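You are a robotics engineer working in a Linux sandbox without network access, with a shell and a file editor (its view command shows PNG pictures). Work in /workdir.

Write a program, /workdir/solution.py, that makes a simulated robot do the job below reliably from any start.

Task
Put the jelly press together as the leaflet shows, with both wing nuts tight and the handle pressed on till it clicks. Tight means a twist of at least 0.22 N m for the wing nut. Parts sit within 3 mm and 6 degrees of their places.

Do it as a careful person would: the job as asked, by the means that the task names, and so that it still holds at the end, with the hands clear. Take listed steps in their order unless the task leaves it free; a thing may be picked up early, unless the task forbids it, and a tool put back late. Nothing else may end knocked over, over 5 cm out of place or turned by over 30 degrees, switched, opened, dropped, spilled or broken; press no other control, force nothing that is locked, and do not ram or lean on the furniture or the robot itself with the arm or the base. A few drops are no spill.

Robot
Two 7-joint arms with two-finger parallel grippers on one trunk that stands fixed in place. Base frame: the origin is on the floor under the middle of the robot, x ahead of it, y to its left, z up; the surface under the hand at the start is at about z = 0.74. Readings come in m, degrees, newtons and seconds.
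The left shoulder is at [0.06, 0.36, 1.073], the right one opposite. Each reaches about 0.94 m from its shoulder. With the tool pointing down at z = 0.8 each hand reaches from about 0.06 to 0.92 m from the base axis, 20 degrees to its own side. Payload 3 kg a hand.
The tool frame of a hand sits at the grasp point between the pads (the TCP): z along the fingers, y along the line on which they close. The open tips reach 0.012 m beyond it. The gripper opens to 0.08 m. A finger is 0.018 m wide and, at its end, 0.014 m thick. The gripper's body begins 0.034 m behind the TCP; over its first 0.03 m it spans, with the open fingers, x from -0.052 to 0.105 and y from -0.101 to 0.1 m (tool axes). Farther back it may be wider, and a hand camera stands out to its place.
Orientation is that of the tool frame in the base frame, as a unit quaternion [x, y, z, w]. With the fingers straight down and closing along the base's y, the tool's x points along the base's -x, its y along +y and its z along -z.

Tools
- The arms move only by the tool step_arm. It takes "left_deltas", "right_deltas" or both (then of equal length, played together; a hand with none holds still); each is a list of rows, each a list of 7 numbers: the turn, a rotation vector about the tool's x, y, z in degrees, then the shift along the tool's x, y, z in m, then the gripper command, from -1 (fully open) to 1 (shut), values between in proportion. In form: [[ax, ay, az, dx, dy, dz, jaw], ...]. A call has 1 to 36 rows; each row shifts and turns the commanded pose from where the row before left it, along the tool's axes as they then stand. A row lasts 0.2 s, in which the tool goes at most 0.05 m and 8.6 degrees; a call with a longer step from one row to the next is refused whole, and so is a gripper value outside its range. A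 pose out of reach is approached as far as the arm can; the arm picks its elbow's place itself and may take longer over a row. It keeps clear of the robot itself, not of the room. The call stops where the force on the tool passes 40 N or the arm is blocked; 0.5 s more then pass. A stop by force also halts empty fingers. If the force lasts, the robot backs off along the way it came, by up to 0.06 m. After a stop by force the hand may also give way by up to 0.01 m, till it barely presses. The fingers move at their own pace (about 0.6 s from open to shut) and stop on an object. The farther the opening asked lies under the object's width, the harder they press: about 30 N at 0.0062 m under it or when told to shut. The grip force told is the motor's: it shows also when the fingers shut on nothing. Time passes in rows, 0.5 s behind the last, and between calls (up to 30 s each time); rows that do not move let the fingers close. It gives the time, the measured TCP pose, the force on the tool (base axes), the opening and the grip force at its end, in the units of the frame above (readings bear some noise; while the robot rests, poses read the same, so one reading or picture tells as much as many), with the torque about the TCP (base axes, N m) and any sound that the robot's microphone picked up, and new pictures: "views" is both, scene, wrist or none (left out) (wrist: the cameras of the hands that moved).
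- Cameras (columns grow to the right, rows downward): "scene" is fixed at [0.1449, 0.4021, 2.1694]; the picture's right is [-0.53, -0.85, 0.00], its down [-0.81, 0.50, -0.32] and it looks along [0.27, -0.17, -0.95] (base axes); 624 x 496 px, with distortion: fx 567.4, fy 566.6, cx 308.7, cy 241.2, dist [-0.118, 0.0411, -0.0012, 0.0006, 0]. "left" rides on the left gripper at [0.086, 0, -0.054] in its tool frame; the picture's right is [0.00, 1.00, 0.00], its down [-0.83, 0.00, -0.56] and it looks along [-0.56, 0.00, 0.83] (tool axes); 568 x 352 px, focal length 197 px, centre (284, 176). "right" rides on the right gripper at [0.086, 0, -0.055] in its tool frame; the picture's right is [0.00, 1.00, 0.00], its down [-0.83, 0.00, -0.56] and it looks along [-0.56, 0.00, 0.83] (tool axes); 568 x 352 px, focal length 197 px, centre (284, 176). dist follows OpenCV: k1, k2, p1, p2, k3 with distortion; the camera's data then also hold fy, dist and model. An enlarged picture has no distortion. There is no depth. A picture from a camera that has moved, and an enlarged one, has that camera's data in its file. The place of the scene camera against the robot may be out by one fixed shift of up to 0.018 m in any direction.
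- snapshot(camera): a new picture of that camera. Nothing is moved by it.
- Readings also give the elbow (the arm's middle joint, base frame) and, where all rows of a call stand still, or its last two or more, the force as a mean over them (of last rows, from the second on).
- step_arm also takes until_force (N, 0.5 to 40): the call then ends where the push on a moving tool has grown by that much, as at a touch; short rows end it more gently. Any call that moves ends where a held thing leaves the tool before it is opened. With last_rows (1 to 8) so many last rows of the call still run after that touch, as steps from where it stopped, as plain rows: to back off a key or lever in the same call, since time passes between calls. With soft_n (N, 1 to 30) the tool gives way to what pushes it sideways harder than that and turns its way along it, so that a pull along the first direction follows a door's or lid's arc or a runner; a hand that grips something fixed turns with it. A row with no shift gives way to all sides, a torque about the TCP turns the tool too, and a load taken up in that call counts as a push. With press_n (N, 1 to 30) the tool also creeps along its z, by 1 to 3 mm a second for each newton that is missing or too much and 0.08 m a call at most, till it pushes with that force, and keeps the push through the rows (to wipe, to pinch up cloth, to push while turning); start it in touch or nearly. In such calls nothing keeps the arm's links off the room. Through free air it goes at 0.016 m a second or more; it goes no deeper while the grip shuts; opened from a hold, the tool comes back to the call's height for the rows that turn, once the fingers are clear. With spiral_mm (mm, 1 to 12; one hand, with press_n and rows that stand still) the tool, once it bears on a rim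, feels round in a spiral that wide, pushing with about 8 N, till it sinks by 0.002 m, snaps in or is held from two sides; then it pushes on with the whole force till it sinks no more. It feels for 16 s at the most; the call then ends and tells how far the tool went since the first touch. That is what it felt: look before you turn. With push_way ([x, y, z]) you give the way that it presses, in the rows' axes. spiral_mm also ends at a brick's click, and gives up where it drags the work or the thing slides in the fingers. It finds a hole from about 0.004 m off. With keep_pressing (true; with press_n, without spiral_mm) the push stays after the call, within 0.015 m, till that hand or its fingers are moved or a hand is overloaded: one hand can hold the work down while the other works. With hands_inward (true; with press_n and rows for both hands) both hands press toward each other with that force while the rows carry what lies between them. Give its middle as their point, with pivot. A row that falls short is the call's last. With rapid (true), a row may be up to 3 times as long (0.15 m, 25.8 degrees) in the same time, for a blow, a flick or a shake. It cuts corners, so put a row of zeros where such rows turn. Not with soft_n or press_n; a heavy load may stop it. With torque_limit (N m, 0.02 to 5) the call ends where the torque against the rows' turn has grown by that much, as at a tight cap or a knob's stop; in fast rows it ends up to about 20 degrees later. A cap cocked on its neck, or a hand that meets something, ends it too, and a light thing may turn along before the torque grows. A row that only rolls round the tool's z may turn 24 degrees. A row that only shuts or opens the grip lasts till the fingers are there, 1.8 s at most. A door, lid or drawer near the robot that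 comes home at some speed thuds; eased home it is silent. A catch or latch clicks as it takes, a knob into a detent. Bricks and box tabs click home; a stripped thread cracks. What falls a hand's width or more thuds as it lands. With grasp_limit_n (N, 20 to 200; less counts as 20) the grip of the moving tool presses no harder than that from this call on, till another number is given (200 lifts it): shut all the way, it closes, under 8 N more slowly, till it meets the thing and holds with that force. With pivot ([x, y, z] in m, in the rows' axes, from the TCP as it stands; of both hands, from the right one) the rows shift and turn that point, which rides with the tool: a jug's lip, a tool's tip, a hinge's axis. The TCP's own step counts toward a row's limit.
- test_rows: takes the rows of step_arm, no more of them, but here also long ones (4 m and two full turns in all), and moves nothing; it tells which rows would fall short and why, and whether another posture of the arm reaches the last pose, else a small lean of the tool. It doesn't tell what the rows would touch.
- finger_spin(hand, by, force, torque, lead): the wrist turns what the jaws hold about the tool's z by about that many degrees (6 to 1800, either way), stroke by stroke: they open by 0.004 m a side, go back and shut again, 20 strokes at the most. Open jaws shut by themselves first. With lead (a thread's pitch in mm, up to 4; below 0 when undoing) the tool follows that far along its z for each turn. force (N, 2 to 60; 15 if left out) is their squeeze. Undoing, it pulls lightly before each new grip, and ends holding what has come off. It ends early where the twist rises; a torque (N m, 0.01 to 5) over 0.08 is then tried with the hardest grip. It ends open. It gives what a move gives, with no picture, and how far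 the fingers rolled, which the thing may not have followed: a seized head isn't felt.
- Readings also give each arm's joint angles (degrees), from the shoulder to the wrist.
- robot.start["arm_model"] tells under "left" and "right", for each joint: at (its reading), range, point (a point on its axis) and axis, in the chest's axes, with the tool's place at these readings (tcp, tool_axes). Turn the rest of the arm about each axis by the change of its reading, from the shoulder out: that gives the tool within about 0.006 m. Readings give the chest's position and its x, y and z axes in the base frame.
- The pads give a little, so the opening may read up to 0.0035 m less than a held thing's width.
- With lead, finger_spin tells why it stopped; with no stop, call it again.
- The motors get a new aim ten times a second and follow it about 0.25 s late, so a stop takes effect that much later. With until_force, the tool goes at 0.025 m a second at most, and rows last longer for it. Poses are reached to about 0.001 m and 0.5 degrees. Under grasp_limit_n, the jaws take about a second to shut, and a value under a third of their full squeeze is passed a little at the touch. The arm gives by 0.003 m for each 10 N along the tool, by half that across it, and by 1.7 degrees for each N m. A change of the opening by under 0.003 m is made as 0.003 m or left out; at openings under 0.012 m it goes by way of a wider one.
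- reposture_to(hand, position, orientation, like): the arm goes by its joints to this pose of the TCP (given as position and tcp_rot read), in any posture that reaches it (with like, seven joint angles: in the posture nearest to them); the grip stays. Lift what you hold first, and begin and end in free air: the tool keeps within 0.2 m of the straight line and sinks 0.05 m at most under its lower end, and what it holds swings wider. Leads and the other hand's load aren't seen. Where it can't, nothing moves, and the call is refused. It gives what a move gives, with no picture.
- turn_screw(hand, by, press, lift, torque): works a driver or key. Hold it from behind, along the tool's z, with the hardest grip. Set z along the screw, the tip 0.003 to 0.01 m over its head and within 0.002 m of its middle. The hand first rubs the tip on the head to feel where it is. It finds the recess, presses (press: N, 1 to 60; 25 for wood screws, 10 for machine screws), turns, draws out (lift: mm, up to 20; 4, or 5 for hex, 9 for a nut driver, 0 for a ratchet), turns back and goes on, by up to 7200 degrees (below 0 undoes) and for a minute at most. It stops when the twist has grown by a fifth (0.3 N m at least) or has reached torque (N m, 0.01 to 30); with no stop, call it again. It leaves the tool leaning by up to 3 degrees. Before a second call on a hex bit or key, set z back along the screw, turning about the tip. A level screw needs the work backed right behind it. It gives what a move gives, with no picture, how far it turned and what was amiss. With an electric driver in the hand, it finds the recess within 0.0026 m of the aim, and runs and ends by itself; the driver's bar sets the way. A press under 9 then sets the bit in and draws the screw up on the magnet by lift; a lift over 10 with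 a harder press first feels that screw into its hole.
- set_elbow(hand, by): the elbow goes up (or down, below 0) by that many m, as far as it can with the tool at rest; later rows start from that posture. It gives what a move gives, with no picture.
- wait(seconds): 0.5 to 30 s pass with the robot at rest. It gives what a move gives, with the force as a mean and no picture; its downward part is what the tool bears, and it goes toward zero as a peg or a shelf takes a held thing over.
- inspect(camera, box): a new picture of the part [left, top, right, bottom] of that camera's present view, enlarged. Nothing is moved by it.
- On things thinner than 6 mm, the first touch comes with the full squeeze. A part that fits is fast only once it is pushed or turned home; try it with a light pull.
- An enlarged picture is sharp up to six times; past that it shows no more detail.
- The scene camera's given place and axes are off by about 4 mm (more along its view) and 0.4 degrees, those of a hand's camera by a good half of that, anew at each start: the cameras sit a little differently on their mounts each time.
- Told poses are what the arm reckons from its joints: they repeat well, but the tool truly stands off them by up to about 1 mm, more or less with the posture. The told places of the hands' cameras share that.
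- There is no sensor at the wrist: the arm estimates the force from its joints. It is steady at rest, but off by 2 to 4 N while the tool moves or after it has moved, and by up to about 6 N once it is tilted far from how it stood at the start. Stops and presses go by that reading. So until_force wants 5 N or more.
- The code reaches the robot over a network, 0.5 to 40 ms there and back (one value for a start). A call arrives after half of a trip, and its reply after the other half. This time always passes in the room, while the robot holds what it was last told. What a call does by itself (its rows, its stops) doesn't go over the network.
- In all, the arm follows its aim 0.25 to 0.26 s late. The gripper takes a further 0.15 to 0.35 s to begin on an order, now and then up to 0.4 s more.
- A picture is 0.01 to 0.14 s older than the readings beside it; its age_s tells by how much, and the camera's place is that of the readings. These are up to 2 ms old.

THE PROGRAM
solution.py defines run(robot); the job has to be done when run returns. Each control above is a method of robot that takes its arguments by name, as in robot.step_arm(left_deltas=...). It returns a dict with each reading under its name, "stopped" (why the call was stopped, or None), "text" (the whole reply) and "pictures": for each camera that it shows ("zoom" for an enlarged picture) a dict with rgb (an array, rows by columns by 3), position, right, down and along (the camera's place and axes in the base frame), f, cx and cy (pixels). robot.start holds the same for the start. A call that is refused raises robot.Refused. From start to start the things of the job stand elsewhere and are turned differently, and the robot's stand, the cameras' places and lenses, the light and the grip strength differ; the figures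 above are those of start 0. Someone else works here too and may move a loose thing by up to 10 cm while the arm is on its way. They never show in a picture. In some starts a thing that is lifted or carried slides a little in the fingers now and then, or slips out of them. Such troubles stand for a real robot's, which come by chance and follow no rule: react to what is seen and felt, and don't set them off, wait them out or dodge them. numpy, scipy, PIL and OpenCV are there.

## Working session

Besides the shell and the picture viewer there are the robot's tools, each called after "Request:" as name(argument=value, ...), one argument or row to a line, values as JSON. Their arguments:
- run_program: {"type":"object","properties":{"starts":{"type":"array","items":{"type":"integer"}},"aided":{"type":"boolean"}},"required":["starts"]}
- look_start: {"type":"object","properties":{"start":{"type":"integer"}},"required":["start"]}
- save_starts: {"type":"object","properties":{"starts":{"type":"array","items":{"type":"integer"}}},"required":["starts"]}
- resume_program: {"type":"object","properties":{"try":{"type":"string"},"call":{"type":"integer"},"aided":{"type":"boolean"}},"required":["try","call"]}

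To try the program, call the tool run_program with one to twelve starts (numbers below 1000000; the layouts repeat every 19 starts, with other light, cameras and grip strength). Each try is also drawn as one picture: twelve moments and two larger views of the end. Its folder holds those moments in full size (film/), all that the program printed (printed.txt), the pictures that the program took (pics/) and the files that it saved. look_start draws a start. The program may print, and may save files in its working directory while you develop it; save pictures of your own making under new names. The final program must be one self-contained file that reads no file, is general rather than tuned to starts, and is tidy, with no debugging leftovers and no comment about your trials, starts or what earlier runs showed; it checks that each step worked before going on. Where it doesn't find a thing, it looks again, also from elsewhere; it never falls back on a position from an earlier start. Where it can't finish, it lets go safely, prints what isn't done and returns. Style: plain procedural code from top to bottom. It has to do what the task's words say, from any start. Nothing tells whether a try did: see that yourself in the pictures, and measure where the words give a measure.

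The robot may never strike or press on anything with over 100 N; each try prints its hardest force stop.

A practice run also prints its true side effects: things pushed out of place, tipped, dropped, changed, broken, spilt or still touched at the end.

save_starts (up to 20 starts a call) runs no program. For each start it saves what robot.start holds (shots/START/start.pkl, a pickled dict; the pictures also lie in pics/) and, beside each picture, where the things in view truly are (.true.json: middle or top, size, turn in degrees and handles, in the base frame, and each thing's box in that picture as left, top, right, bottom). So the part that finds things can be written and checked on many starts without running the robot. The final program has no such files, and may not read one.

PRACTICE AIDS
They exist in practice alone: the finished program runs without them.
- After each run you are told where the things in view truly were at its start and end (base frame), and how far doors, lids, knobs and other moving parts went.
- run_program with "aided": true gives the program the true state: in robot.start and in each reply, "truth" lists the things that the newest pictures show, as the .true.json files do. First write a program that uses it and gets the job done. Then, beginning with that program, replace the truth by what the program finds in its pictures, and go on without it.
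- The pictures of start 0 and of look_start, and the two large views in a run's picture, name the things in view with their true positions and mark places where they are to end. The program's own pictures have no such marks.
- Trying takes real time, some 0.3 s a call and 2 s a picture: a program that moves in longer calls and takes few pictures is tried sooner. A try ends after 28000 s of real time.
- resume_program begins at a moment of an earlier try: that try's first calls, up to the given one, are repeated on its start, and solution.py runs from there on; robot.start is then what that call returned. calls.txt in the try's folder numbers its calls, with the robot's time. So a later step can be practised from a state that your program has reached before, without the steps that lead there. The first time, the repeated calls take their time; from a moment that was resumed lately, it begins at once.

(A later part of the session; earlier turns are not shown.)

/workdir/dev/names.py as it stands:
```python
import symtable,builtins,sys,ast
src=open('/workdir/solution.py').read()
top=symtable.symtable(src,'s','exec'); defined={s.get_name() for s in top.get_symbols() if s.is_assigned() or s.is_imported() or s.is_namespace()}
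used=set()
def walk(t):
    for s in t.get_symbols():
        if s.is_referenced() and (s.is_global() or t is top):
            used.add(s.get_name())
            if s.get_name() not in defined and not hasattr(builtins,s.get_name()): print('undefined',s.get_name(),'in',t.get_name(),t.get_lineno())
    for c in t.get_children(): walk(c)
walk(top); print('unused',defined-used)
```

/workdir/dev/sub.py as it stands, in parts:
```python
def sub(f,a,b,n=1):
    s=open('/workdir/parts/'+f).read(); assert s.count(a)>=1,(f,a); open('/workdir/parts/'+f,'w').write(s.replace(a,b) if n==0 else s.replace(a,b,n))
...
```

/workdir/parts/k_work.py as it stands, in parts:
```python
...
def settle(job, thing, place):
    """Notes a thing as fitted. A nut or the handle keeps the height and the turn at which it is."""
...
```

```bash
cd /workdir; grep -n "\.rests" parts/*.py | cut -c1-170; cat parts/k_work.py
```

```text
parts/e_find.py:175:    for rest, yaws in kind.rests:
parts/e_find.py:177:        poses += [pose for _, pose in best_of(found, 2 + 4 // len(kind.rests))]
parts/e_findfallen.py:80:    for view, (rest, yaws) in itertools.product(views, kind.rests + kind.upsets):
parts/j_plan.py:111:    for rest, yaws in (kind.rests + kind.upsets)[:2] + thing.rests:
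parts/j_plan.py:141:        thing.rests = as_it_is(thing)
parts/j_plan.py:184:        thing.rests = as_it_is(thing)


# ---------------------------------------------------------------- taking and putting

TOUCH, TWIST = 8, 0.45  # the force (N) that ends a gentle move, and the twist (N m) that ends the turning of a nut
WING_TIPS, FORK = 0.054, 0.026  # openings that clear a nut's wings, and that clear only its hub
PRIED = 8  # the force (N) with which the wings pry at that fork under a twist of 0.3 N m or more
PITCH = 0.00125
FASTENERS = "nut", "handle"


def nearest_twin(kind, pose, like):
    return min(pose @ kind.twins, key=lambda twin: apart(twin, like)[1])


def take(job, carry):
    """Picks a thing up. Gives False if it has moved so far that the carry needs a new plan."""
    arm, thing, grasp = carry.arm, carry.thing, carry.grasp
    set_jaws(job, arm, grasp.opening)
    if grasp.blind and carry.place.host:
        travel(job, arm, shift(z=0.05) @ pose_of(carry.place) @ carry.twin @ grasp.pose)
        if not sight_place(job, carry.place, look(job, arm), 0.004):
            raise Setback(f"the seat of the {thing.kind.name} is hidden")
    travel(job, arm, shift(z=0.07) @ carry.start)
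    look_at(job, arm, thing)
    pose = nearest_twin(thing.kind, thing.pose, carry.start @ inverse(grasp.pose))
    goal = pose @ grasp.pose
    distance, angle = apart(goal, carry.start)
    if distance > 0.015 or angle > 15:
        return False
    if headroom(height_maps(job, thing)[0], apply(goal, bulk(arm))) < -0.003:
        job.failures.append(job.goal)
        return False
    nudge = pose[:3, :3] @ grasp.nudge
    go_to(job, arm, shift(z=0.035) @ shift(*-0.003 * nudge) @ goal, 0.005, until_force=TOUCH)
    for _ in range(2):
        if slide_to(job, arm, shift(*-0.003 * nudge) @ goal, 0.005, until_force=TOUCH):
            rise(job, arm, 0.0005)
        if tool_pose(job, arm)[2, 3] < goal[2, 3] - 0.003 * nudge[2] + 0.0035:
            break
    else:
        raise Setback(f"the fingers don't get down to the {thing.kind.name}")
    view = look(job, arm, corners_of([thing]))
    seen, support = fit([view], thing.shape, pose, cover_of(job, [thing]), [0.001, 0.001, 0.001, 1, 1, 1], 0.0015)
    say("  between", support, delta(pose, seen))  #DEV
    sketch(job, [view], "between_" + thing.kind.name)  #DEV
    if support < 0.5:
        raise Setback(f"the {thing.kind.name} isn't between the fingers")
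    if nudge.any():
        go_to(job, arm, shift(*0.002 * nudge) @ goal, 0.003)
    set_jaws(job, arm, 0, 20 if thing.kind.name == "nut" and not grasp.final else 200)  # a hard pinch can shoot a nut away
    say("gripped", thing.kind.name, grasp.width * 1000, opening(job, arm) * 1000, delta(goal, tool_pose(job, arm)))  #DEV
    if not max(0.001, grasp.width - grasp.give) < opening(job, arm) < grasp.width + 0.006:
        set_jaws(job, arm, grasp.opening)
        raise Setback(f"the fingers missed the {thing.kind.name}")
    grip = inverse(grasp.pose) if nudge.any() else inverse(tool_pose(job, arm)) @ pose
    arm.load, arm.grasp, arm.grip = thing, copy.copy(grasp), shift(y=-apply(grip, grasp.point)[1]) @ grip
    arm.origin, thing.host = (thing.pose, thing.host), None
    if slide_to(job, arm, shift(z=0.02) @ tool_pose(job, arm), 0.005, until_force=20):
        arm.load = None
        thing.pose, thing.host = arm.origin
        set_jaws(job, arm, grasp.opening)
        raise Setback(f"the {thing.kind.name} doesn't come along")
    return True


def sight_load(job, arm, view, error):
    """Finds how the held thing sits in the fingers, also where it has slid or swung in them. Tells whether it shows."""
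    thing, tool, cover = arm.load, tool_pose(job, arm), cover_of(job, [arm.load])
    spread = [0.003, 0.0007, 0.002, 2, 5, 1.5]
    pose, support = fit([view], thing.shape, thing.pose, cover, spread, error, tool)
    say("  load", support, delta(tool, pose @ inverse(arm.grip)))  #DEV
    slides = [shift(x, 0, z) for x in (-0.003, 0, 0.003) for z in (0, 0.003, 0.006) if support < 0.85]
    slides += [shift(z=z) @ turn(y=swing) for z in (0, 0.005, 0.01) for swing in (0, -8, 8, -18, 18, -30, 30) if support < 0.7]
    for moved in slides:
        other = fit([view], thing.shape, tool @ moved @ arm.grip, cover, spread, 0.002, tool)
        if other[1] > support + 0.04:
            pose, support = other
            say("  load again", support, delta(tool, pose @ inverse(arm.grip)))  #DEV
    if support > 0.4:
        thing.pose, arm.grip = pose, inverse(tool) @ pose
    return support > 0.4


def sight_place(job, place, view, error):
    """Finds exactly where a seat is, from the things round it. Tells whether they are in sight."""
    guides = [thing for thing in group(job, place.host) if thing.kind.name in place.guides]
    shape, cover = joined(guides), cover_of(job, guides)
    if len(edge_points(view, shape, place.host.pose, cover)[0]) < 40:
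        return False
    pose, support = None, 0.0
    for reach in (error, 0.001, 0.008):
        other = fit([view], shape, place.host.pose, cover, [0.006, 0.006, 0.0007, 0.1, 0.1, 2], reach, shift(*pose_of(place)[:3, 3]))
        say("  place", other[1], delta(pose_of(place), other[0] @ place.seat))  #DEV
        if other[1] > support + 0.04:
            pose, support = other
        if support > SHARP:
            break
    if support < 0.4:
        raise Setback(f"the {place.host.kind.name} isn't where it was")
    note(job, place.host, pose)
    return True


def find_pivot(job, arm, place):
    """Finds how far the fingers sit off the axis round which the hand rolls, from two looks at a seat half a turn apart."""
    axes, spots = [], []
    for angle in (60, -120):
        roll(job, arm, angle - wrist_angle(job, arm))
        if not sight_place(job, place, look(job, arm, pose_of(place)[None, :3, 3], 0.05), 0.004):
            return
        axes.append(tool_pose(job, arm)[:2, :2])
        spots.append(pose_of(place)[:2, 3])
    offset = np.linalg.solve(axes[0] - axes[1], spots[0] - spots[1])
    say("  pivot", -offset * 1000)  #DEV
    if np.linalg.norm(offset) < 0.004:
        arm.pivot, arm.aim = np.append(-offset, 0), None


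def tool_goal(carry, height=0.0):
    """Where the tool has to be for the held thing to be some way over its place."""
    return shift(z=height) @ pose_of(carry.place) @ carry.twin @ inverse(carry.arm.grip)


def height_over(job, carry):
    return tool_pose(job, carry.arm)[2, 3] - tool_goal(carry)[2, 3]


def take_aim(job, carry, error):
    """Looks at the held thing and at its place. Gives False if it has shifted so far that the carry needs a new plan."""
    arm, thing, place = carry.arm, carry.thing, carry.place
    view = look(job, arm, np.vstack([corners_of([thing]), apply(pose_of(place), thing.shape.points)]))
    if not sight_load(job, arm, view, error) and place.host:
        raise Setback(f"the {thing.kind.name} doesn't show in the fingers")
    if place.host and not sight_place(job, place, view, error) and height_over(job, carry) < place.rise + 0.005:
        if not sight_place(job, place, look(job, arm), error) and not arm.grasp.blind:
            raise Setback(f"the seat of the {thing.kind.name} is hidden")
    sketch(job, [view], "aim_" + thing.kind.name)  #DEV
    distance, angle = apart(inverse(arm.grip), carry.grasp.pose)
    return distance < 0.006 and angle < 8


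def catch_thread(job, carry):
    """Turns a nut that bears on its stud, and tries with a light pull whether the thread has taken it."""
    arm = carry.arm
    go_to(job, arm, tool_goal(carry, height_over(job, carry) - 0.0015))
    for _ in range(3):
        roll(job, arm, 80, torque_limit=0.6)
        go_to(job, arm, (tool_pose(job, arm) if arm.aim is None else arm.aim) @ shift(z=0.0003))
    here = tool_pose(job, arm)
    slide_to(job, arm, shift(z=0.007) @ here, 0.001, until_force=7)
    lifted = tool_pose(job, arm)[2, 3] - here[2, 3]
    say("  pull", lifted * 1000, job.now[arm.side + "_contact_force"], height_over(job, carry) * 1000)  #DEV
    return lifted < 0.003


def put(job, carry):
    """Brings the held thing to its place, lowers it in and lets go. Gives False if the carry needs a new plan."""
    arm, thing, place = carry.arm, carry.thing, carry.place
    screwed = place.host and thing.kind.name == "nut"
    travel(job, arm, tool_goal(carry, place.rise), down=False)
    if not take_aim(job, carry, 0.005):
        return False
    go_to(job, arm, tool_goal(carry, max(place.rise, height_over(job, carry))))
    go_to(job, arm, tool_goal(carry, place.rise), 0.02)
    if screwed and not arm.pivot.any():
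        find_pivot(job, arm, place)
    for aside in ((0, 0), (0, 0), (1, 0), (-1, 0), (0, 1), (0, -1)):
        if screwed:
            roll(job, arm, -120 - wrist_angle(job, arm))
            carry.twin = turn(z=heading((inverse(pose_of(place)) @ thing.pose)[:, 0]))
        if place.host and not take_aim(job, carry, 0.002):
            return False
        offset = shift(*np.array(aside) * 0.0012)
        go_to(job, arm, offset @ tool_goal(carry, place.depth + 0.005), 0.01)
        say("  above", delta(tool_goal(carry, place.depth + 0.005), tool_pose(job, arm)))  #DEV
        touched = slide_to(job, arm, offset @ tool_goal(carry, place.drop or -0.002), 0.002, until_force=TOUCH)
        say("  down", delta(tool_goal(carry), tool_pose(job, arm)), job.now[arm.side + "_contact_force"])  #DEV
        if catch_thread(job, carry) if screwed else not place.host or height_over(job, carry) < place.drop + place.slack:
            break
        rise(job, arm, place.rise - height_over(job, carry), 0.01)
    else:
        raise Setback(f"the {thing.kind.name} doesn't go in")
    arm.load = None
    if screwed:
        settle(job, thing, place)
    if not place.host:
        thing.pose = pose_of(place)
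        if touched:
            rise(job, arm, 0.001)
    set_jaws(job, arm, arm.grasp.opening)
    rise(job, arm, 0.06)
    return True


def settle(job, thing, place):
    """Notes a thing as fitted. A nut or the handle keeps the height and the turn at which it is."""
    seen = inverse(pose_of(place)) @ thing.pose
    thing.host, thing.seat = place.host, place.seat
    if thing.kind.name in FASTENERS:
        thing.seat = place.seat @ shift(z=max(0, seen[2, 3])) @ turn(z=heading(seen[:, 0]))
    note(job, place.host, place.host.pose)


def sight_seat(job, arm, thing, place, guess):
    """Looks at a thing in its seat. Gives its pose in the seat's frame."""
    thing.pose, guess = guess, inverse(place.host.pose) @ guess
    view = look(job, arm, corners_of([thing]), 0.03)
    sight_place(job, place, view, 0.002)
    guess, cover, spread = place.host.pose @ guess, cover_of(job, [thing]), [0.002, 0.002, 0.003, 3, 3, 5]
    thing.pose, support = fit([view], thing.shape, guess, cover, spread, 0.0008)
    others = [guess]
    if thing.kind.name == "nut" and support < SHARP:
        others += [pose_of(place) @ shift(z=z) @ turn(z=yaw) for z in (0, 0.005) for yaw in range(0, 180, 20)]
    for pose in others:
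        other = fit([view], thing.shape, pose, cover, spread, 0.003)
        if other[1] > support + 0.06:
            thing.pose, support = other
    say("  seated", support, delta(nearest_twin(thing.kind, pose_of(place), guess), thing.pose))  #DEV
    sketch(job, [view], "seated_" + thing.kind.name)  #DEV
    if support < 0.5:
        thing.host, thing.found, thing.fell = None, False, thing.pose
        raise Setback(f"the {thing.kind.name} doesn't show in its seat")
    return inverse(pose_of(place)) @ thing.pose


def check_seat(job, carry):
    """Notes a thing as fitted if it shows in its seat. If not, it stays loose where it is."""
    thing, place = carry.thing, carry.place
    seen = sight_seat(job, carry.arm, thing, place, pose_of(place) @ carry.twin)
    twist = 0 if len(thing.kind.twins) > 8 else apart(nearest_twin(thing.kind, seen, np.eye(4)), np.eye(4))[1]
    if np.linalg.norm(seen[:2, 3]) > 0.0025 or seen[2, 3] > place.slack or tilt(seen) > 5 or twist > 8:
        raise Setback(f"the {thing.kind.name} doesn't sit right")
    settle(job, thing, place)


# ---------------------------------------------------------------- making fast

def straight_over(job, arm, place, height):
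    """The pose of a tool that points down from some height over a place, turned as it now is."""
    return shift(*apply(pose_of(place), [0, 0, height])) @ turn(z=heading(tool_pose(job, arm)[:, 0]) + 180) @ DOWN


def hover(job, place, width):
    """Brings an open hand over a place, unless one is there. Gives that arm."""
    point = apply(pose_of(place), [0, 0, 0.075])
    arm = min(job.arms, key=lambda arm: np.linalg.norm(tool_pose(job, arm)[:3, 3] - point))
    if np.linalg.norm(tool_pose(job, arm)[:3, 3] - point) > 0.06:
        arm = min(job.arms, key=lambda arm: np.linalg.norm(arm.shoulder - point))
        travel(job, arm, shift(*point) @ turn(z=heading(point - arm.shoulder)) @ DOWN)
    set_jaws(job, arm, width)
    return arm


def wind_back(job, arm, wings):
    """Rolls the hand back till its fingers stand on both sides of a nut's wings. Gives the stroke that it then has."""
    across = heading((inverse(tool_pose(job, arm)) @ wings)[:, 0]) + wrist_angle(job, arm)
    first = (across + 155) % 180 - 155
    roll(job, arm, first - wrist_angle(job, arm))
    return min(130 - first, 225)


def turn_down(job, arm, stroke, near):
    """Turns a nut by a stroke of the fork, in small bits if it is near the beam. Tells whether it came tight."""
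    while stroke > 5:
        before = tool_pose(job, arm)
        stop = roll(job, arm, min(stroke, 45 if near else stroke), 5 if near else 8.5, torque_limit=TWIST if near else 0.7)
        if stop or grip_force(job, arm) > PRIED / 2:
            pried = 0
            for _ in range(9):
                roll(job, arm, 2.5)
                pried = pried + 1 if grip_force(job, arm) > PRIED else 0
                if pried >= (3 if abs(job.now[arm.side + "_torque"][2]) > 0.6 else 5):
                    return True
        stroke -= max(5, (heading((inverse(before) @ tool_pose(job, arm))[:, 0]) + 10) % 360 - 10)
    return False


def tighten(job, nut, place):
    """Runs a nut down with the fingers as a fork against its wings, half a turn at a time, till it is tight."""
    arm = hover(job, place, WING_TIPS)
    if not arm.pivot.any():
        find_pivot(job, arm, place)
    height = sight_seat(job, arm, nut, place, nut.pose)[2, 3]
    stroke = wind_back(job, arm, nut.pose)
    go_to(job, arm, straight_over(job, arm, place, 0.053))
    go_to(job, arm, straight_over(job, arm, place, 0.023), 0.005, until_force=TOUCH)
    while True:
        set_jaws(job, arm, FORK, 20)
        tight = turn_down(job, arm, stroke, height < 0.0018)
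        height -= PITCH * max(0, stroke - 45) / 360
        wings = tool_pose(job, arm) @ turn(z=-45) @ DOWN
        set_jaws(job, arm, WING_TIPS)
        if tight or height < -0.002:
            break
        stroke = wind_back(job, arm, wings)
    rise(job, arm, 0.04)
    height = sight_seat(job, arm, nut, place, frame(pose_of(place)[:3, 3], wings[:3, :3]))[2, 3]
    settle(job, nut, place)
    if not tight or height > 0.0015:
        raise Setback("the nut isn't tight")


def press_home(job, handle, place):
    """Presses the handle down with the shut fingers till it clicks."""
    arm = hover(job, place, 0.05)
    sight_seat(job, arm, handle, place, handle.pose)
    go_to(job, arm, straight_over(job, arm, place, 0.06))
    set_jaws(job, arm, 0)
    for force in (24, 30, 36):
        slide_to(job, arm, straight_over(job, arm, place, 0.01), 0.002, until_force=force)
        say("  press", force, delta(straight_over(job, arm, place, 0.04), tool_pose(job, arm)), str(job.sounds))  #DEV
        go_to(job, arm, straight_over(job, arm, place, 0.05), 0.01)
        clicked = any("snap" in sound or "click" in sound for sound in job.sounds)
        if clicked:
            break
    rise(job, arm, 0.03)
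    set_jaws(job, arm, 0.05)
    if sight_seat(job, arm, handle, place, handle.pose)[2, 3] > 0.002 or not clicked:
        raise Setback("the handle hasn't clicked home")
```

```bash
cd /workdir; cat parts/i_look.py
```

```text
# ---------------------------------------------------------------- looking

SURE, PLAIN = 1.12, 1.55  # scores in whole pictures: the thing is there, and its pose is beyond doubt
CLEAR = 9  # the score on loose edges from which a fallen thing is there
FAIR, SHARP = 0.55, 0.8  # supports in an enlarged picture: the thing is there, and no other pose need be tried
VANTAGES = [[(0.39, 0.36, 1.19, 0), (0.42, 0.02, 1.19, 0)],
            [(0.55, 0.45, 1.17, -40), (0.58, 0.12, 1.17, 30)],
            [(0.36, 0.56, 1.17, 0), (0.62, 0.30, 1.15, -85)]]


def make_things():
    """A thing that sits in another has that one as its host, and a seat in the host's frame.

    fell: the pose near which it was lost. glimpse: the pose at which its colour showed last."""
    kinds = make_kinds()
    things = [SimpleNamespace(kind=kinds[name], shape=kinds[name].shape, pose=None, found=False, host=None, seat=None,
                              rests=[], fell=None, glimpse=None)
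              for name in ["base", "leaflet", "rack", "pan", "beam", "rest", "ram", "hoop", "cup", "handle", "nut", "nut"]
              + ["stave"] * 8]
    for stave, seat in zip(things[-8:], RACK_SEATS):
        stave.host, stave.seat = things[2], seat
    return things


def named(job, *names):
    return [thing for thing in job.things if thing.kind.name in names]


def group(job, host):
    return [host] + [thing for thing in job.things if thing.host is host]


def is_loose(job, thing):
    return thing.host is None and not any(arm.load is thing for arm in job.arms)


def joined(things):
    """One shape of things of a group, in the frame of their host."""
    return mesh(*[(apply(np.eye(4) if thing.host is None else thing.seat, thing.shape.points), thing.shape.faces,
                   thing.shape.colours) for thing in things])


def note(job, host, pose):
    """Notes where a thing is, with all that sits in it."""
    for thing in group(job, host):
        thing.pose, thing.found = pose if thing is host else pose @ thing.seat, True


def cover_of(job, but):
    return triangles([thing for thing in job.things if thing.found and not any(thing is other for other in but)])


def corners_of(things):
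    return np.vstack([apply(thing.pose, thing.shape.points) for thing in things])


def take_picture(job, arm, points, margin):
    """A picture by a hand's camera, enlarged round some points if they are given."""
    tool = tool_pose(job, arm)
    if points is None:
        picture = job.robot.snapshot(camera=arm.side)["pictures"][arm.side]
    else:
        lens = arm.lens
        pixels, depths = project(lens, apply(inverse(tool @ lens.camera @ arm.mount @ inverse(lens.camera)), points))
        low, high = np.clip([pixels.min(0), pixels.max(0)], 0, lens.size)
        half = lens.size / 2 * np.clip(np.max((high - low + 2 * margin * lens.focus / depths.mean()) / lens.size), 0.17, 1)
        middle = np.clip((low + high) / 2, half, lens.size - half)
        picture = job.robot.inspect(camera=arm.side, box=np.r_[middle - half, middle + half].round(1).tolist())["pictures"]["zoom"]
    picture = {**picture, "position": picture["position"] + tool[:3, :3] @ arm.pivot}
    view = make_view(picture, arm.mount, tool, opening(job, arm))
    keep(job, arm, picture, view)  #DEV
    return view


def look(job, arm, points=None, margin=0.012):
    """A picture with its colours sorted out. A camera's first one is of the whole table, and sets its white."""
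    view = take_picture(job, arm, points, margin)
    if arm.white is None:
        arm.white = table_colour(view)
    view.odds = colour_odds(view, arm.white)
    return view


def calibrate(job, arm):
    """Finds a camera's true place on its hand."""
    tool = tool_pose(job, arm)
    mount, support = camera_mount(take_picture(job, arm, apply(tool, pad_lines().reshape(-1, 3)), 0.02), tool)
    say(arm.side, "mount", mount[:3, 3] * 1000, support)  #DEV
    arm.mount = arm.mount @ mount
    arm.calibrated = support > 0.85


def hunches(job, views, thing):
    if thing.kind.name == "leaflet":
        return leaflet_guesses(views)
    beam, = named(job, "beam")
    if thing.kind.name == "rest" and beam.found:
        return [shift(*beam.pose[:2, 3], TABLE) @ turn(z=heading(beam.pose[:, 0]))]
    return [] if thing.pose is None else [thing.pose]


def locate(job, arm, views):
    """Checks that the things are where they were, and searches for the others. An arm takes a second look at doubtful parts."""
    hosts = [thing for thing in job.things if is_loose(job, thing)]
    for thing in [thing for thing in hosts if thing.found]:
        members = group(job, thing)
        match = judge(views, joined(members), thing.kind, thing.pose, cover_of(job, members))
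        if match.score < SURE:
            for member in members:
                member.found = False
        elif apart(match.pose, thing.pose)[0] > 0.003:
            note(job, thing, match.pose)
    for thing in [thing for thing in hosts if not thing.found]:
        shape, cover = joined(group(job, thing)), cover_of(job, [])
        match = search(views, shape, thing.kind, cover, job.outline, hunches(job, views, thing))
        say("search", thing.kind.name, match.score, match.support, match.pose)  #DEV
        if thing.kind.grasps and 0 < match.score < PLAIN:
            view = look(job, arm, apply(match.pose, shape.points), 0.03)
            match = max(match, search([view], shape, thing.kind, cover, job.outline, [match.pose]), key=lambda match: match.score)
            say("  zoomed", match.score, match.support, match.pose)  #DEV
        thing.glimpse = match.pose if match.score > 0.8 else None
        if match.score > (SURE if thing.kind.grasps else 0.8):
            note(job, thing, match.pose)


def hunt(job, thing, spot, yaw):
    """Looks closely from three sides for a thing that may have fallen near a spot. Tells whether it is there."""
    arm = min([arm for arm in job.arms if not arm.load], key=lambda arm: np.linalg.norm(arm.shoulder - spot))
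    out = (spot - arm.shoulder)[:2]
    over = shift(*arm.shoulder[:2], 1.08) @ turn(z=heading(out)) @ shift(np.clip(np.linalg.norm(out), 0.36, 0.68)) @ turn(z=yaw)
    views = []
    for x, y in ((0.02, -0.09), (-0.07, 0), (0.02, 0.09)):
        travel(job, arm, over @ shift(x, y) @ DOWN)
        views.append(look(job, arm, ring_at([spot[:2]], TABLE), 0.14))
    known = [other for other in job.things if other.found and other is not thing]
    for host in [other for other in known if is_loose(job, other) and np.linalg.norm((other.pose[:3, 3] - spot)[:2]) < 0.2]:
        match = judge(views, joined(group(job, host)), host.kind, host.pose, cover_of(job, [thing] + group(job, host)))
        if match.support > SHARP:
            note(job, host, match.pose)
    for view in views:
        view.loose = loose_edges(view, known, job.outline)
    hunches = [] if thing.pose is None else [thing.pose @ turn(x, y) for x in (0, -12, 12) for y in (0, -12, 12)]
    match = search_fallen(views, thing.kind, known, height_maps(job, thing)[0], spot, hunches)
    say("hunt", thing.kind.name, match.score, match.support, match.pose, " ".join(str(view.number) for view in views))  #DEV
    if match.score < CLEAR or match.support < 0.65:
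        sketch(job, views[1:2], "hunt_" + thing.kind.name)  #DEV
        return False
    note(job, thing, match.pose)
    thing.fell = match.pose
    sketch(job, views[1:2], "hunt_" + thing.kind.name)  #DEV
    return True


def survey(job, wanted):
    """Looks over the table from more and more places till the wanted things are found."""
    views, arms = [], [arm for arm in job.arms if not arm.load]
    for places, side in zip(VANTAGES, (0, 70, -70)):
        for arm in arms:
            set_jaws(job, arm, 0.08)
            for x, y, z, yaw in places:
                travel(job, arm, shift(x, y * arm.sign, z) @ turn(z=yaw * arm.sign) @ DOWN)
                if not arm.calibrated:
                    calibrate(job, arm)
                views.append(look(job, arm))
        if job.outline is None:
            job.outline = cv2.convexHull(np.float32(np.vstack([table_outline(view) for view in views])))[:, 0]
        locate(job, arms[-1], views)
        sketch(job, views, "survey")  #DEV
        for thing in wanted:
            if thing.kind.grasps and is_loose(job, thing) and (thing.fell is not None or not thing.found):
                clues = [thing.pose if thing.found else thing.glimpse, thing.pose if thing.fell is None else thing.fell]
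                if not any(hunt(job, thing, clue[:3, 3], side) for clue in clues if clue is not None):
                    thing.found &= places is VANTAGES[-1]  # a doubtful find waits for the other views
        if all(thing.found for thing in wanted):
            return


def look_at(job, arm, thing):
    """Finds a thing exactly from close by."""
    host = thing.host or thing
    members = group(job, host)
    shape, cover = joined(members), cover_of(job, members)
    view = look(job, arm, corners_of(members), 0.02)
    match = best_match([view], shape, host.kind, [host.pose], cover)
    say("look_at", thing.kind.name, match.score, match.support, delta(host.pose, match.pose))  #DEV
    for error in () if host.fell is None else (0.002, 0.006):  # it may lean on something
        pose, support = fit([view], shape, host.pose, cover, [0.003, 0.003, 0.002, 2, 2, 3], error)
        if support > match.support:
            match.pose, match.support = pose, support
            say("  leaning", match.support, delta(host.pose, match.pose))  #DEV
    if match.support < SHARP:
        other = search([view], shape, host.kind, cover, job.outline, [match.pose])
        if other.score > SURE and other.support > match.support + 0.05:
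            match = other
        say("  again", match.score, match.support, delta(host.pose, match.pose))  #DEV
    if match.support < 0.62 and host.fell is not None:
        raise Setback(f"the {thing.kind.name} isn't as it was")
    if match.support < FAIR:
        view = look(job, arm)
        match = search([view], shape, host.kind, cover, job.outline)
        say("  wide", match.score, match.support, match.pose)  #DEV
        if match.score < SURE:
            raise Setback(f"the {thing.kind.name} isn't where it was")
    ray, sunk = view.eye - match.pose[:3, 3], TABLE - 0.001 - apply(match.pose, shape.points)[:, 2].min()
    note(job, host, shift(*ray / ray[2] * max(0, sunk)) @ match.pose)  # one picture tells little of the depth
    if thing.host:
        thing.pose, support = fit([view], thing.shape, thing.pose, cover_of(job, [thing]), [0.001, 0.001, 0.0003, 0.3, 0.3, 1], 0.001)
        say("  own", support, delta(host.pose @ thing.seat, thing.pose))  #DEV
        if support < 0.5:
            thing.host, thing.found, thing.fell = None, False, thing.pose
            raise Setback(f"the {thing.kind.name} isn't in the {host.kind.name}")
    sketch(job, [view], "look_" + thing.kind.name)  #DEV
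```

```bash
cd /workdir; python - <<'E'
import sys; sys.path.insert(0,'dev')
from sub import sub
sub('parts/k_work.py', '''    arm.load = None
    if screwed:
        settle(job, thing, place)''', '''    arm.load, thing.rests = None, []
    if screwed:
        settle(job, thing, place)''')
E
for s in 6 10; do echo == $s; grep -E "DROP|TRUTH|hunt|SETBACK|PLAN|FAILED" runs/040_start$s/log.txt | grep -iE "stave" | cut -c1-165 | head -60; done
```

```text
== 6
 145 PLAN stave 3.28 right 29.00 1.06 True [0.4474 -0.3043 0.8402 h-180 t150]
 169 PLAN stave 3.82 left 29.00 1.06 True [0.3866 -0.2434 0.8401 h-180 t150]
 182 DROP stave early [0.3881 -0.2429 0.8894 h-179 t151]
 186 TRUTH {'name': 'oak stave', 'centre': [0.387, -0.262, 0.797], 'yaw': 1.0, 'tilt': 27, 'foot_top_z': [0.748, 0.846]}
 186 TRUTH {'name': 'oak stave', 'centre': [0.387, -0.308, 0.795], 'yaw': 1.0, 'tilt': 2, 'foot_top_z': [0.747, 0.843]}
 186 TRUTH {'name': 'oak stave', 'centre': [0.604, 0.04, 0.856], 'yaw': 85.0, 'tilt': 0, 'foot_top_z': [0.809, 0.904]}
 186 SETBACK the stave slipped out of the fingers
 207 hunt stave 5.97 0.47 [0.3876 -0.2422 0.7707 h1 t83] 203 205 207
 213 hunt stave 13.42 0.83 [0.3869 -0.2457 0.7627 h0 t27] 209 211 213
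 213 PLAN stave 3.93 left 29.00 1.06 True [0.4469 -0.2434 0.8396 h0 t150]
 226 DROP stave late [0.4467 -0.2442 0.9841 h0 t151]
 230 TRUTH {'name': 'oak stave', 'centre': [0.453, -0.24, 0.007], 'yaw': -63.0, 'tilt': 90, 'foot_top_z': [0.0, 0.014]}
 230 TRUTH {'name': 'oak stave', 'centre': [0.4, -0.242, 0.765], 'yaw': 10.0, 'tilt': 90, 'foot_top_z': [0.758, 0.772]}
 230 TRUTH {'name': 'oak stave', 'centre': [0.604, 0.04, 0.856], 'yaw': 85.0, 'tilt': 0, 'foot_top_z': [0.809, 0.904]}
 230 SETBACK the stave slipped out of the fingers
 252 hunt stave 13.60 0.92 [0.4365 -0.2398 0.7640 h146 t90] 248 250 252
 258 hunt stave 6.20 0.43 [0.3096 -0.2570 0.7403 h-1 t95] 254 256 258
 264 hunt stave 3.02 0.39 [0.5896 -0.0662 0.7468 h17 t90] 260 262 264
 285 hunt stave 19.38 0.87 [0.4376 -0.2391 0.7644 h-148 t90] 281 283 285
 291 hunt stave 10.47 0.65 [0.4570 -0.2915 0.7470 h-16 t90] 287 289 291
 313 hunt stave 19.17 0.92 [0.4359 -0.2395 0.7640 h-174 t90] 309 311 313
 319 hunt stave 8.99 0.78 [0.4592 -0.3121 0.7391 h-162 t91] 315 317 319
 319 PLAN stave 4.34 left 29.00 1.06 True [0.3852 -0.1803 0.8396 h0 t150]
 341 PLAN stave 2.64 left 8.00 0.00 True [0.4441 -0.1825 0.8374 h90 t180]
 362 PLAN stave 2.42 left 8.00 0.00 True [0.3857 -0.1220 0.8370 h90 t180]
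 395 PLAN stave 2.49 left 8.00 0.00 True [0.4452 -0.1218 0.8371 h90 t180]
 406 DROP stave late [0.4975 -0.0618 0.9771 h126 t180]
 410 TRUTH {'name': 'oak stave', 'centre': [0.643, 0.117, 0.856], 'yaw': 41.0, 'tilt': 0, 'foot_top_z': [0.809, 0.904]}
 410 TRUTH {'name': 'oak stave', 'centre': [0.611, 0.133, 0.856], 'yaw': 86.0, 'tilt': 0, 'foot_top_z': [0.809, 0.904]}
 410 TRUTH {'name': 'oak stave', 'centre': [0.504, -0.042, 0.787], 'yaw': 41.0, 'tilt': 0, 'foot_top_z': [0.74, 0.835]}
 410 TRUTH {'name': 'oak stave', 'centre': [0.638, 0.051, 0.856], 'yaw': 131.0, 'tilt': 0, 'foot_top_z': [0.809, 0.904]}
 410 TRUTH {'name': 'oak stave', 'centre': [0.4, -0.242, 0.765], 'yaw': -2.0, 'tilt': 90, 'foot_top_z': [0.758, 0.772]}
 410 TRUTH {'name': 'oak stave', 'centre': [0.604, 0.04, 0.856], 'yaw': 86.0, 'tilt': 0, 'foot_top_z': [0.809, 0.904]}
 410 SETBACK the stave slipped out of the fingers
 433 hunt stave 20.38 0.86 [0.4368 -0.2401 0.7635 h-115 t90] 429 431 433
 439 hunt stave 10.68 0.00 [0.4544 -0.1124 0.7468 h-90 t90] 435 437 439
 445 hunt stave 7.04 0.70 [0.4572 -0.1182 0.7466 h109 t90] 441 443 445
 451 hunt stave 9.61 0.81 [0.4566 -0.1197 0.7457 h16 t93] 447 449 451
 473 hunt stave 20.24 0.87 [0.4376 -0.2392 0.7642 h-139 t90] 469 471 473
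 480 hunt stave 17.64 0.92 [0.5056 -0.0399 0.7496 h41 t0] 476 478 480
 486 hunt stave 8.47 0.82 [0.4586 -0.2356 0.7401 h-178 t90] 482 484 486
 492 hunt stave 9.63 0.62 [0.4587 -0.2208 0.7462 h-85 t90] 488 490 492
 514 hunt stave 18.77 0.91 [0.4359 -0.2394 0.7644 h-157 t90] 510 512 514
 520 hunt stave 15.69 0.88 [0.5036 -0.0410 0.7507 h41 t0] 516 518 520
 527 hunt stave 9.83 0.68 [0.4562 -0.1248 0.7458 h16 t93] 523 525 527
 527 PLAN stave 2.71 left 8.00 0.00 True [0.3847 -0.3047 0.8363 h90 t180]
 549 PLAN stave 5.79 right 8.00 0.56 True [0.5047 -0.0419 0.8339 h-50 t150]
 591 SETBACK the stave doesn't go in
 608 hunt stave 20.22 0.94 [0.4392 -0.2425 0.7631 h-82 t90] 604 606 608
 621 hunt stave 19.60 0.93 [0.4392 -0.2428 0.7626 h-58 t90] 617 619 621
 627 hunt stave 7.88 0.49 [0.3078 0.0034 0.7424 h-173 t89] 623 625 627
 633 hunt stave 9.34 0.83 [0.4629 -0.2974 0.7403 h-79 t91] 629 631 633
 633 PLAN stave 9.63 right 8.00 0.56 False [0.3303 -0.6199 1.1498 h135 t180]
 666 PLAN stave 2.50 left 8.00 0.00 True [0.4460 -0.1799 0.8349 h90 t180]
 689 PLAN stave 15.77 left 29.00 2.14 False [0.3692 -0.2456 0.7732 h-177 t165]
 710 PLAN stave 1.07 left 8.00 0.00 True [0.4435 -0.1202 0.8367 h90 t180]
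 731 SETBACK no hand can bring the stave to its place
 752 hunt stave 5.08 0.43 [0.3196 -0.1164 0.7632 h-1 t83] 748 750 752
 759 hunt stave 5.01 0.57 [0.6037 -0.2700 0.7697 h106 t105] 755 757 759
 780 hunt stave 9.19 0.79 [0.4616 -0.2398 0.7387 h-153 t85] 776 778 780
== 10
  93 PLAN stave 3.28 right 29.00 1.06 True [0.4275 -0.3272 0.8394 h179 t150]
 106 DROP stave early [0.4284 -0.3284 0.9496 h179 t150]
 110 TRUTH {'name': 'oak stave', 'centre': [0.363, -0.328, 0.795], 'yaw': -2.0, 'tilt': 6, 'foot_top_z': [0.747, 0.843]}
 110 TRUTH {'name': 'oak stave', 'centre': [0.4, -0.332, 0.793], 'yaw': -9.0, 'tilt': 44, 'foot_top_z': [0.752, 0.834]}
 110 SETBACK the stave slipped out of the fingers
 133 hunt stave 7.13 0.47 [0.3786 -0.3357 0.7508 h168 t0] 129 131 133
 139 hunt stave 10.89 0.60 [0.4379 -0.3303 0.7773 h164 t60] 135 137 139
 160 hunt stave 9.87 0.65 [0.4374 -0.3345 0.7760 h146 t59] 156 158 160
 160 PLAN stave 4.37 right 29.00 1.06 True [0.3691 -0.2655 0.8402 h179 t150]
 171 TRUTH {'name': 'oak stave', 'centre': [0.362, -0.328, 0.795], 'yaw': -2.0, 'tilt': 7, 'foot_top_z': [0.747, 0.843]}
 171 TRUTH {'name': 'oak stave', 'centre': [0.4, -0.332, 0.792], 'yaw': -9.0, 'tilt': 45, 'foot_top_z': [0.752, 0.833]}
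 171 SETBACK the stave slipped out of the fingers
 195 hunt stave 15.69 0.83 [0.3690 -0.2655 0.7581 h-1 t0] 191 193 195
 201 hunt stave 9.00 0.62 [0.3659 -0.3421 0.7383 h176 t12] 197 199 201
 207 hunt stave 9.85 0.66 [0.3694 -0.3326 0.7372 h178 t9] 203 205 207
 207 PLAN stave 4.45 left 29.00 0.64 True [0.3690 -0.2653 0.8390 h-1 t165]
 229 PLAN stave 3.58 right 29.00 1.06 True [0.4290 -0.2663 0.8399 h179 t150]
 252 PLAN stave 2.72 left 8.00 0.00 True [0.3693 -0.2039 0.8372 h89 t180]
 274 PLAN stave 2.87 left 8.00 0.14 True [0.4302 -0.2049 0.8396 h89 t165]
 295 PLAN stave 2.59 left 8.00 0.00 True [0.3712 -0.1421 0.8381 h89 t180]
 315 PLAN stave 2.45 left 8.00 0.00 True [0.4308 -0.1424 0.8384 h89 t180]
 334 PLAN stave 1.41 left 8.00 0.00 True [0.3684 -0.3273 0.8372 h89 t180]
 344 SETBACK the fingers don't get down to the stave
 366 hunt stave 9.42 0.65 [0.3648 -0.3215 0.7379 h-177 t16] 362 364 366
 366 PLAN stave 3.62 left 8.00 0.00 True [0.3681 -0.3275 0.8358 h-91 t180]
 372 SETBACK the stave isn't in the rack
 395 hunt stave 11.41 0.62 [0.3672 -0.3277 0.7560 h4 t5] 391 393 395
 401 hunt stave 15.16 0.82 [0.3673 -0.3270 0.7583 h179 t9] 397 399 401
 407 hunt stave 10.13 0.61 [0.3648 -0.3216 0.7379 h-177 t16] 403 405 407
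 413 hunt stave 10.75 0.63 [0.4373 -0.3305 0.7771 h165 t62] 409 411 413
 434 hunt stave 15.39 0.81 [0.3665 -0.3261 0.7593 h179 t9] 430 432 434
 440 hunt stave 7.49 0.65 [0.5232 -0.4751 0.7546 h14 t90] 436 438 440
 446 hunt stave 12.60 0.71 [0.4383 -0.3294 0.7811 h164 t65] 442 444 446
 446 PLAN stave 4.26 left 8.00 0.00 True [0.3539 -0.3262 0.8377 h89 t171]
 458 DROP stave early [0.3555 -0.3276 0.9600 h89 t171]
 462 TRUTH {'name': 'oak stave', 'centre': [0.538, 0.084, 0.856], 'yaw': 145.0, 'tilt': 0, 'foot_top_z': [0.809, 0.904]}
 462 TRUTH {'name': 'oak stave', 'centre': [0.616, 0.03, 0.856], 'yaw': 145.0, 'tilt': 0, 'foot_top_z': [0.809, 0.904]}
 462 TRUTH {'name': 'oak stave', 'centre': [0.586, 0.011, 0.856], 'yaw': 100.0, 'tilt': 0, 'foot_top_z': [0.809, 0.904]}
 462 TRUTH {'name': 'oak stave', 'centre': [-0.257, -0.447, 0.014], 'yaw': 107.0, 'tilt': 90, 'foot_top_z': [0.0, 0.029]}
 462 TRUTH {'name': 'oak stave', 'centre': [0.55, 0.019, 0.856], 'yaw': 55.0, 'tilt': 0, 'foot_top_z': [0.809, 0.904]}
 462 TRUTH {'name': 'oak stave', 'centre': [0.604, 0.095, 0.856], 'yaw': 55.0, 'tilt': 0, 'foot_top_z': [0.809, 0.904]}
 462 TRUTH {'name': 'oak stave', 'centre': [0.569, 0.103, 0.856], 'yaw': -80.0, 'tilt': 0, 'foot_top_z': [0.809, 0.904]}
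 462 TRUTH {'name': 'oak stave', 'centre': [0.378, -0.326, 0.765], 'yaw': 4.0, 'tilt': 90, 'foot_top_z': [0.758, 0.772]}
 462 SETBACK the stave slipped out of the fingers
 485 hunt stave 20.86 0.91 [0.4154 -0.3280 0.7638 h-140 t90] 481 483 485
 491 hunt stave 7.76 0.82 [0.4395 -0.3354 0.7469 h74 t90] 487 489 491
 497 hunt stave 7.16 0.77 [0.4404 -0.2735 0.7455 h44 t93] 493 495 497
 518 hunt stave 21.11 0.87 [0.4146 -0.3266 0.7642 h145 t90] 514 516 518
 524 hunt stave 8.06 0.78 [0.4425 -0.2076 0.7403 h168 t91] 520 522 524
 546 hunt stave 22.00 0.92 [0.4146 -0.3286 0.7639 h-11 t90] 542 544 546
 552 hunt stave 10.32 0.00 [0.4390 -0.2621 0.7468 h90 t90] 548 550 552
 552 PLAN stave 29.19 left 29.36 7.40 False [0.3400 -0.3242 0.7755 h3 t149]
 580 hunt stave 22.96 0.93 [0.4153 -0.3278 0.7639 h169 t90] 576 578 580
 586 hunt stave 7.44 0.82 [0.4397 -0.2720 0.7467 h123 t90] 582 584 586
 593 hunt stave 6.89 0.77 [0.4399 -0.2741 0.7467 h85 t90] 589 591 593
 614 hunt stave 21.22 0.86 [0.4147 -0.3265 0.7645 h141 t90] 610 612 614
 621 hunt stave 9.35 0.76 [0.4409 -0.2335 0.7466 h-98 t90] 617 619 621
 621 PLAN stave 26.91 left 29.00 2.14 False [0.3448 -0.3228 0.7745 h177 t165]
 643 PLAN stave 15.05 right 29.00 2.56 False [0.2934 0.0130 0.7577 h-30 t150]
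 668 PLAN stave 1.18 left 8.00 0.00 True [0.4279 -0.2050 0.8392 h89 t180]Traceback (most recent call last):
  File "<stdin>", line 3, in <module>
  File "/workdir/dev/sub.py", line 2, in sub
    s=open('/workdir/parts/'+f).read(); assert s.count(a)>=1,(f,a); open('/workdir/parts/'+f,'w').write(s.replace(a,b) if n==0 else s.replace(a,b,n))
      ~~~~^^^^^^^^^^^^^^^^^^^^^
FileNotFoundError: [Errno 2] No such file or directory: '/workdir/parts/parts/k_work.py'
```

```bash
cd /workdir; python - <<'E'
import sys; sys.path.insert(0,'dev')
from sub import sub
sub('k_work.py', '''    arm.load = None
    if screwed:
        settle(job, thing, place)''', '''    arm.load, thing.rests = None, []
    if screwed:
        settle(job, thing, place)''')
E
python build.py final && python dev/names.py; awk 'length>135' solution.py | wc -l; python build.py; cp -r parts tmp/parts_041; df -h /workdir | tail -1
```

```text
1899 lines
unused {'run'}
1
1986 lines
/dev/vda        252G   24G   58G  29% /
```

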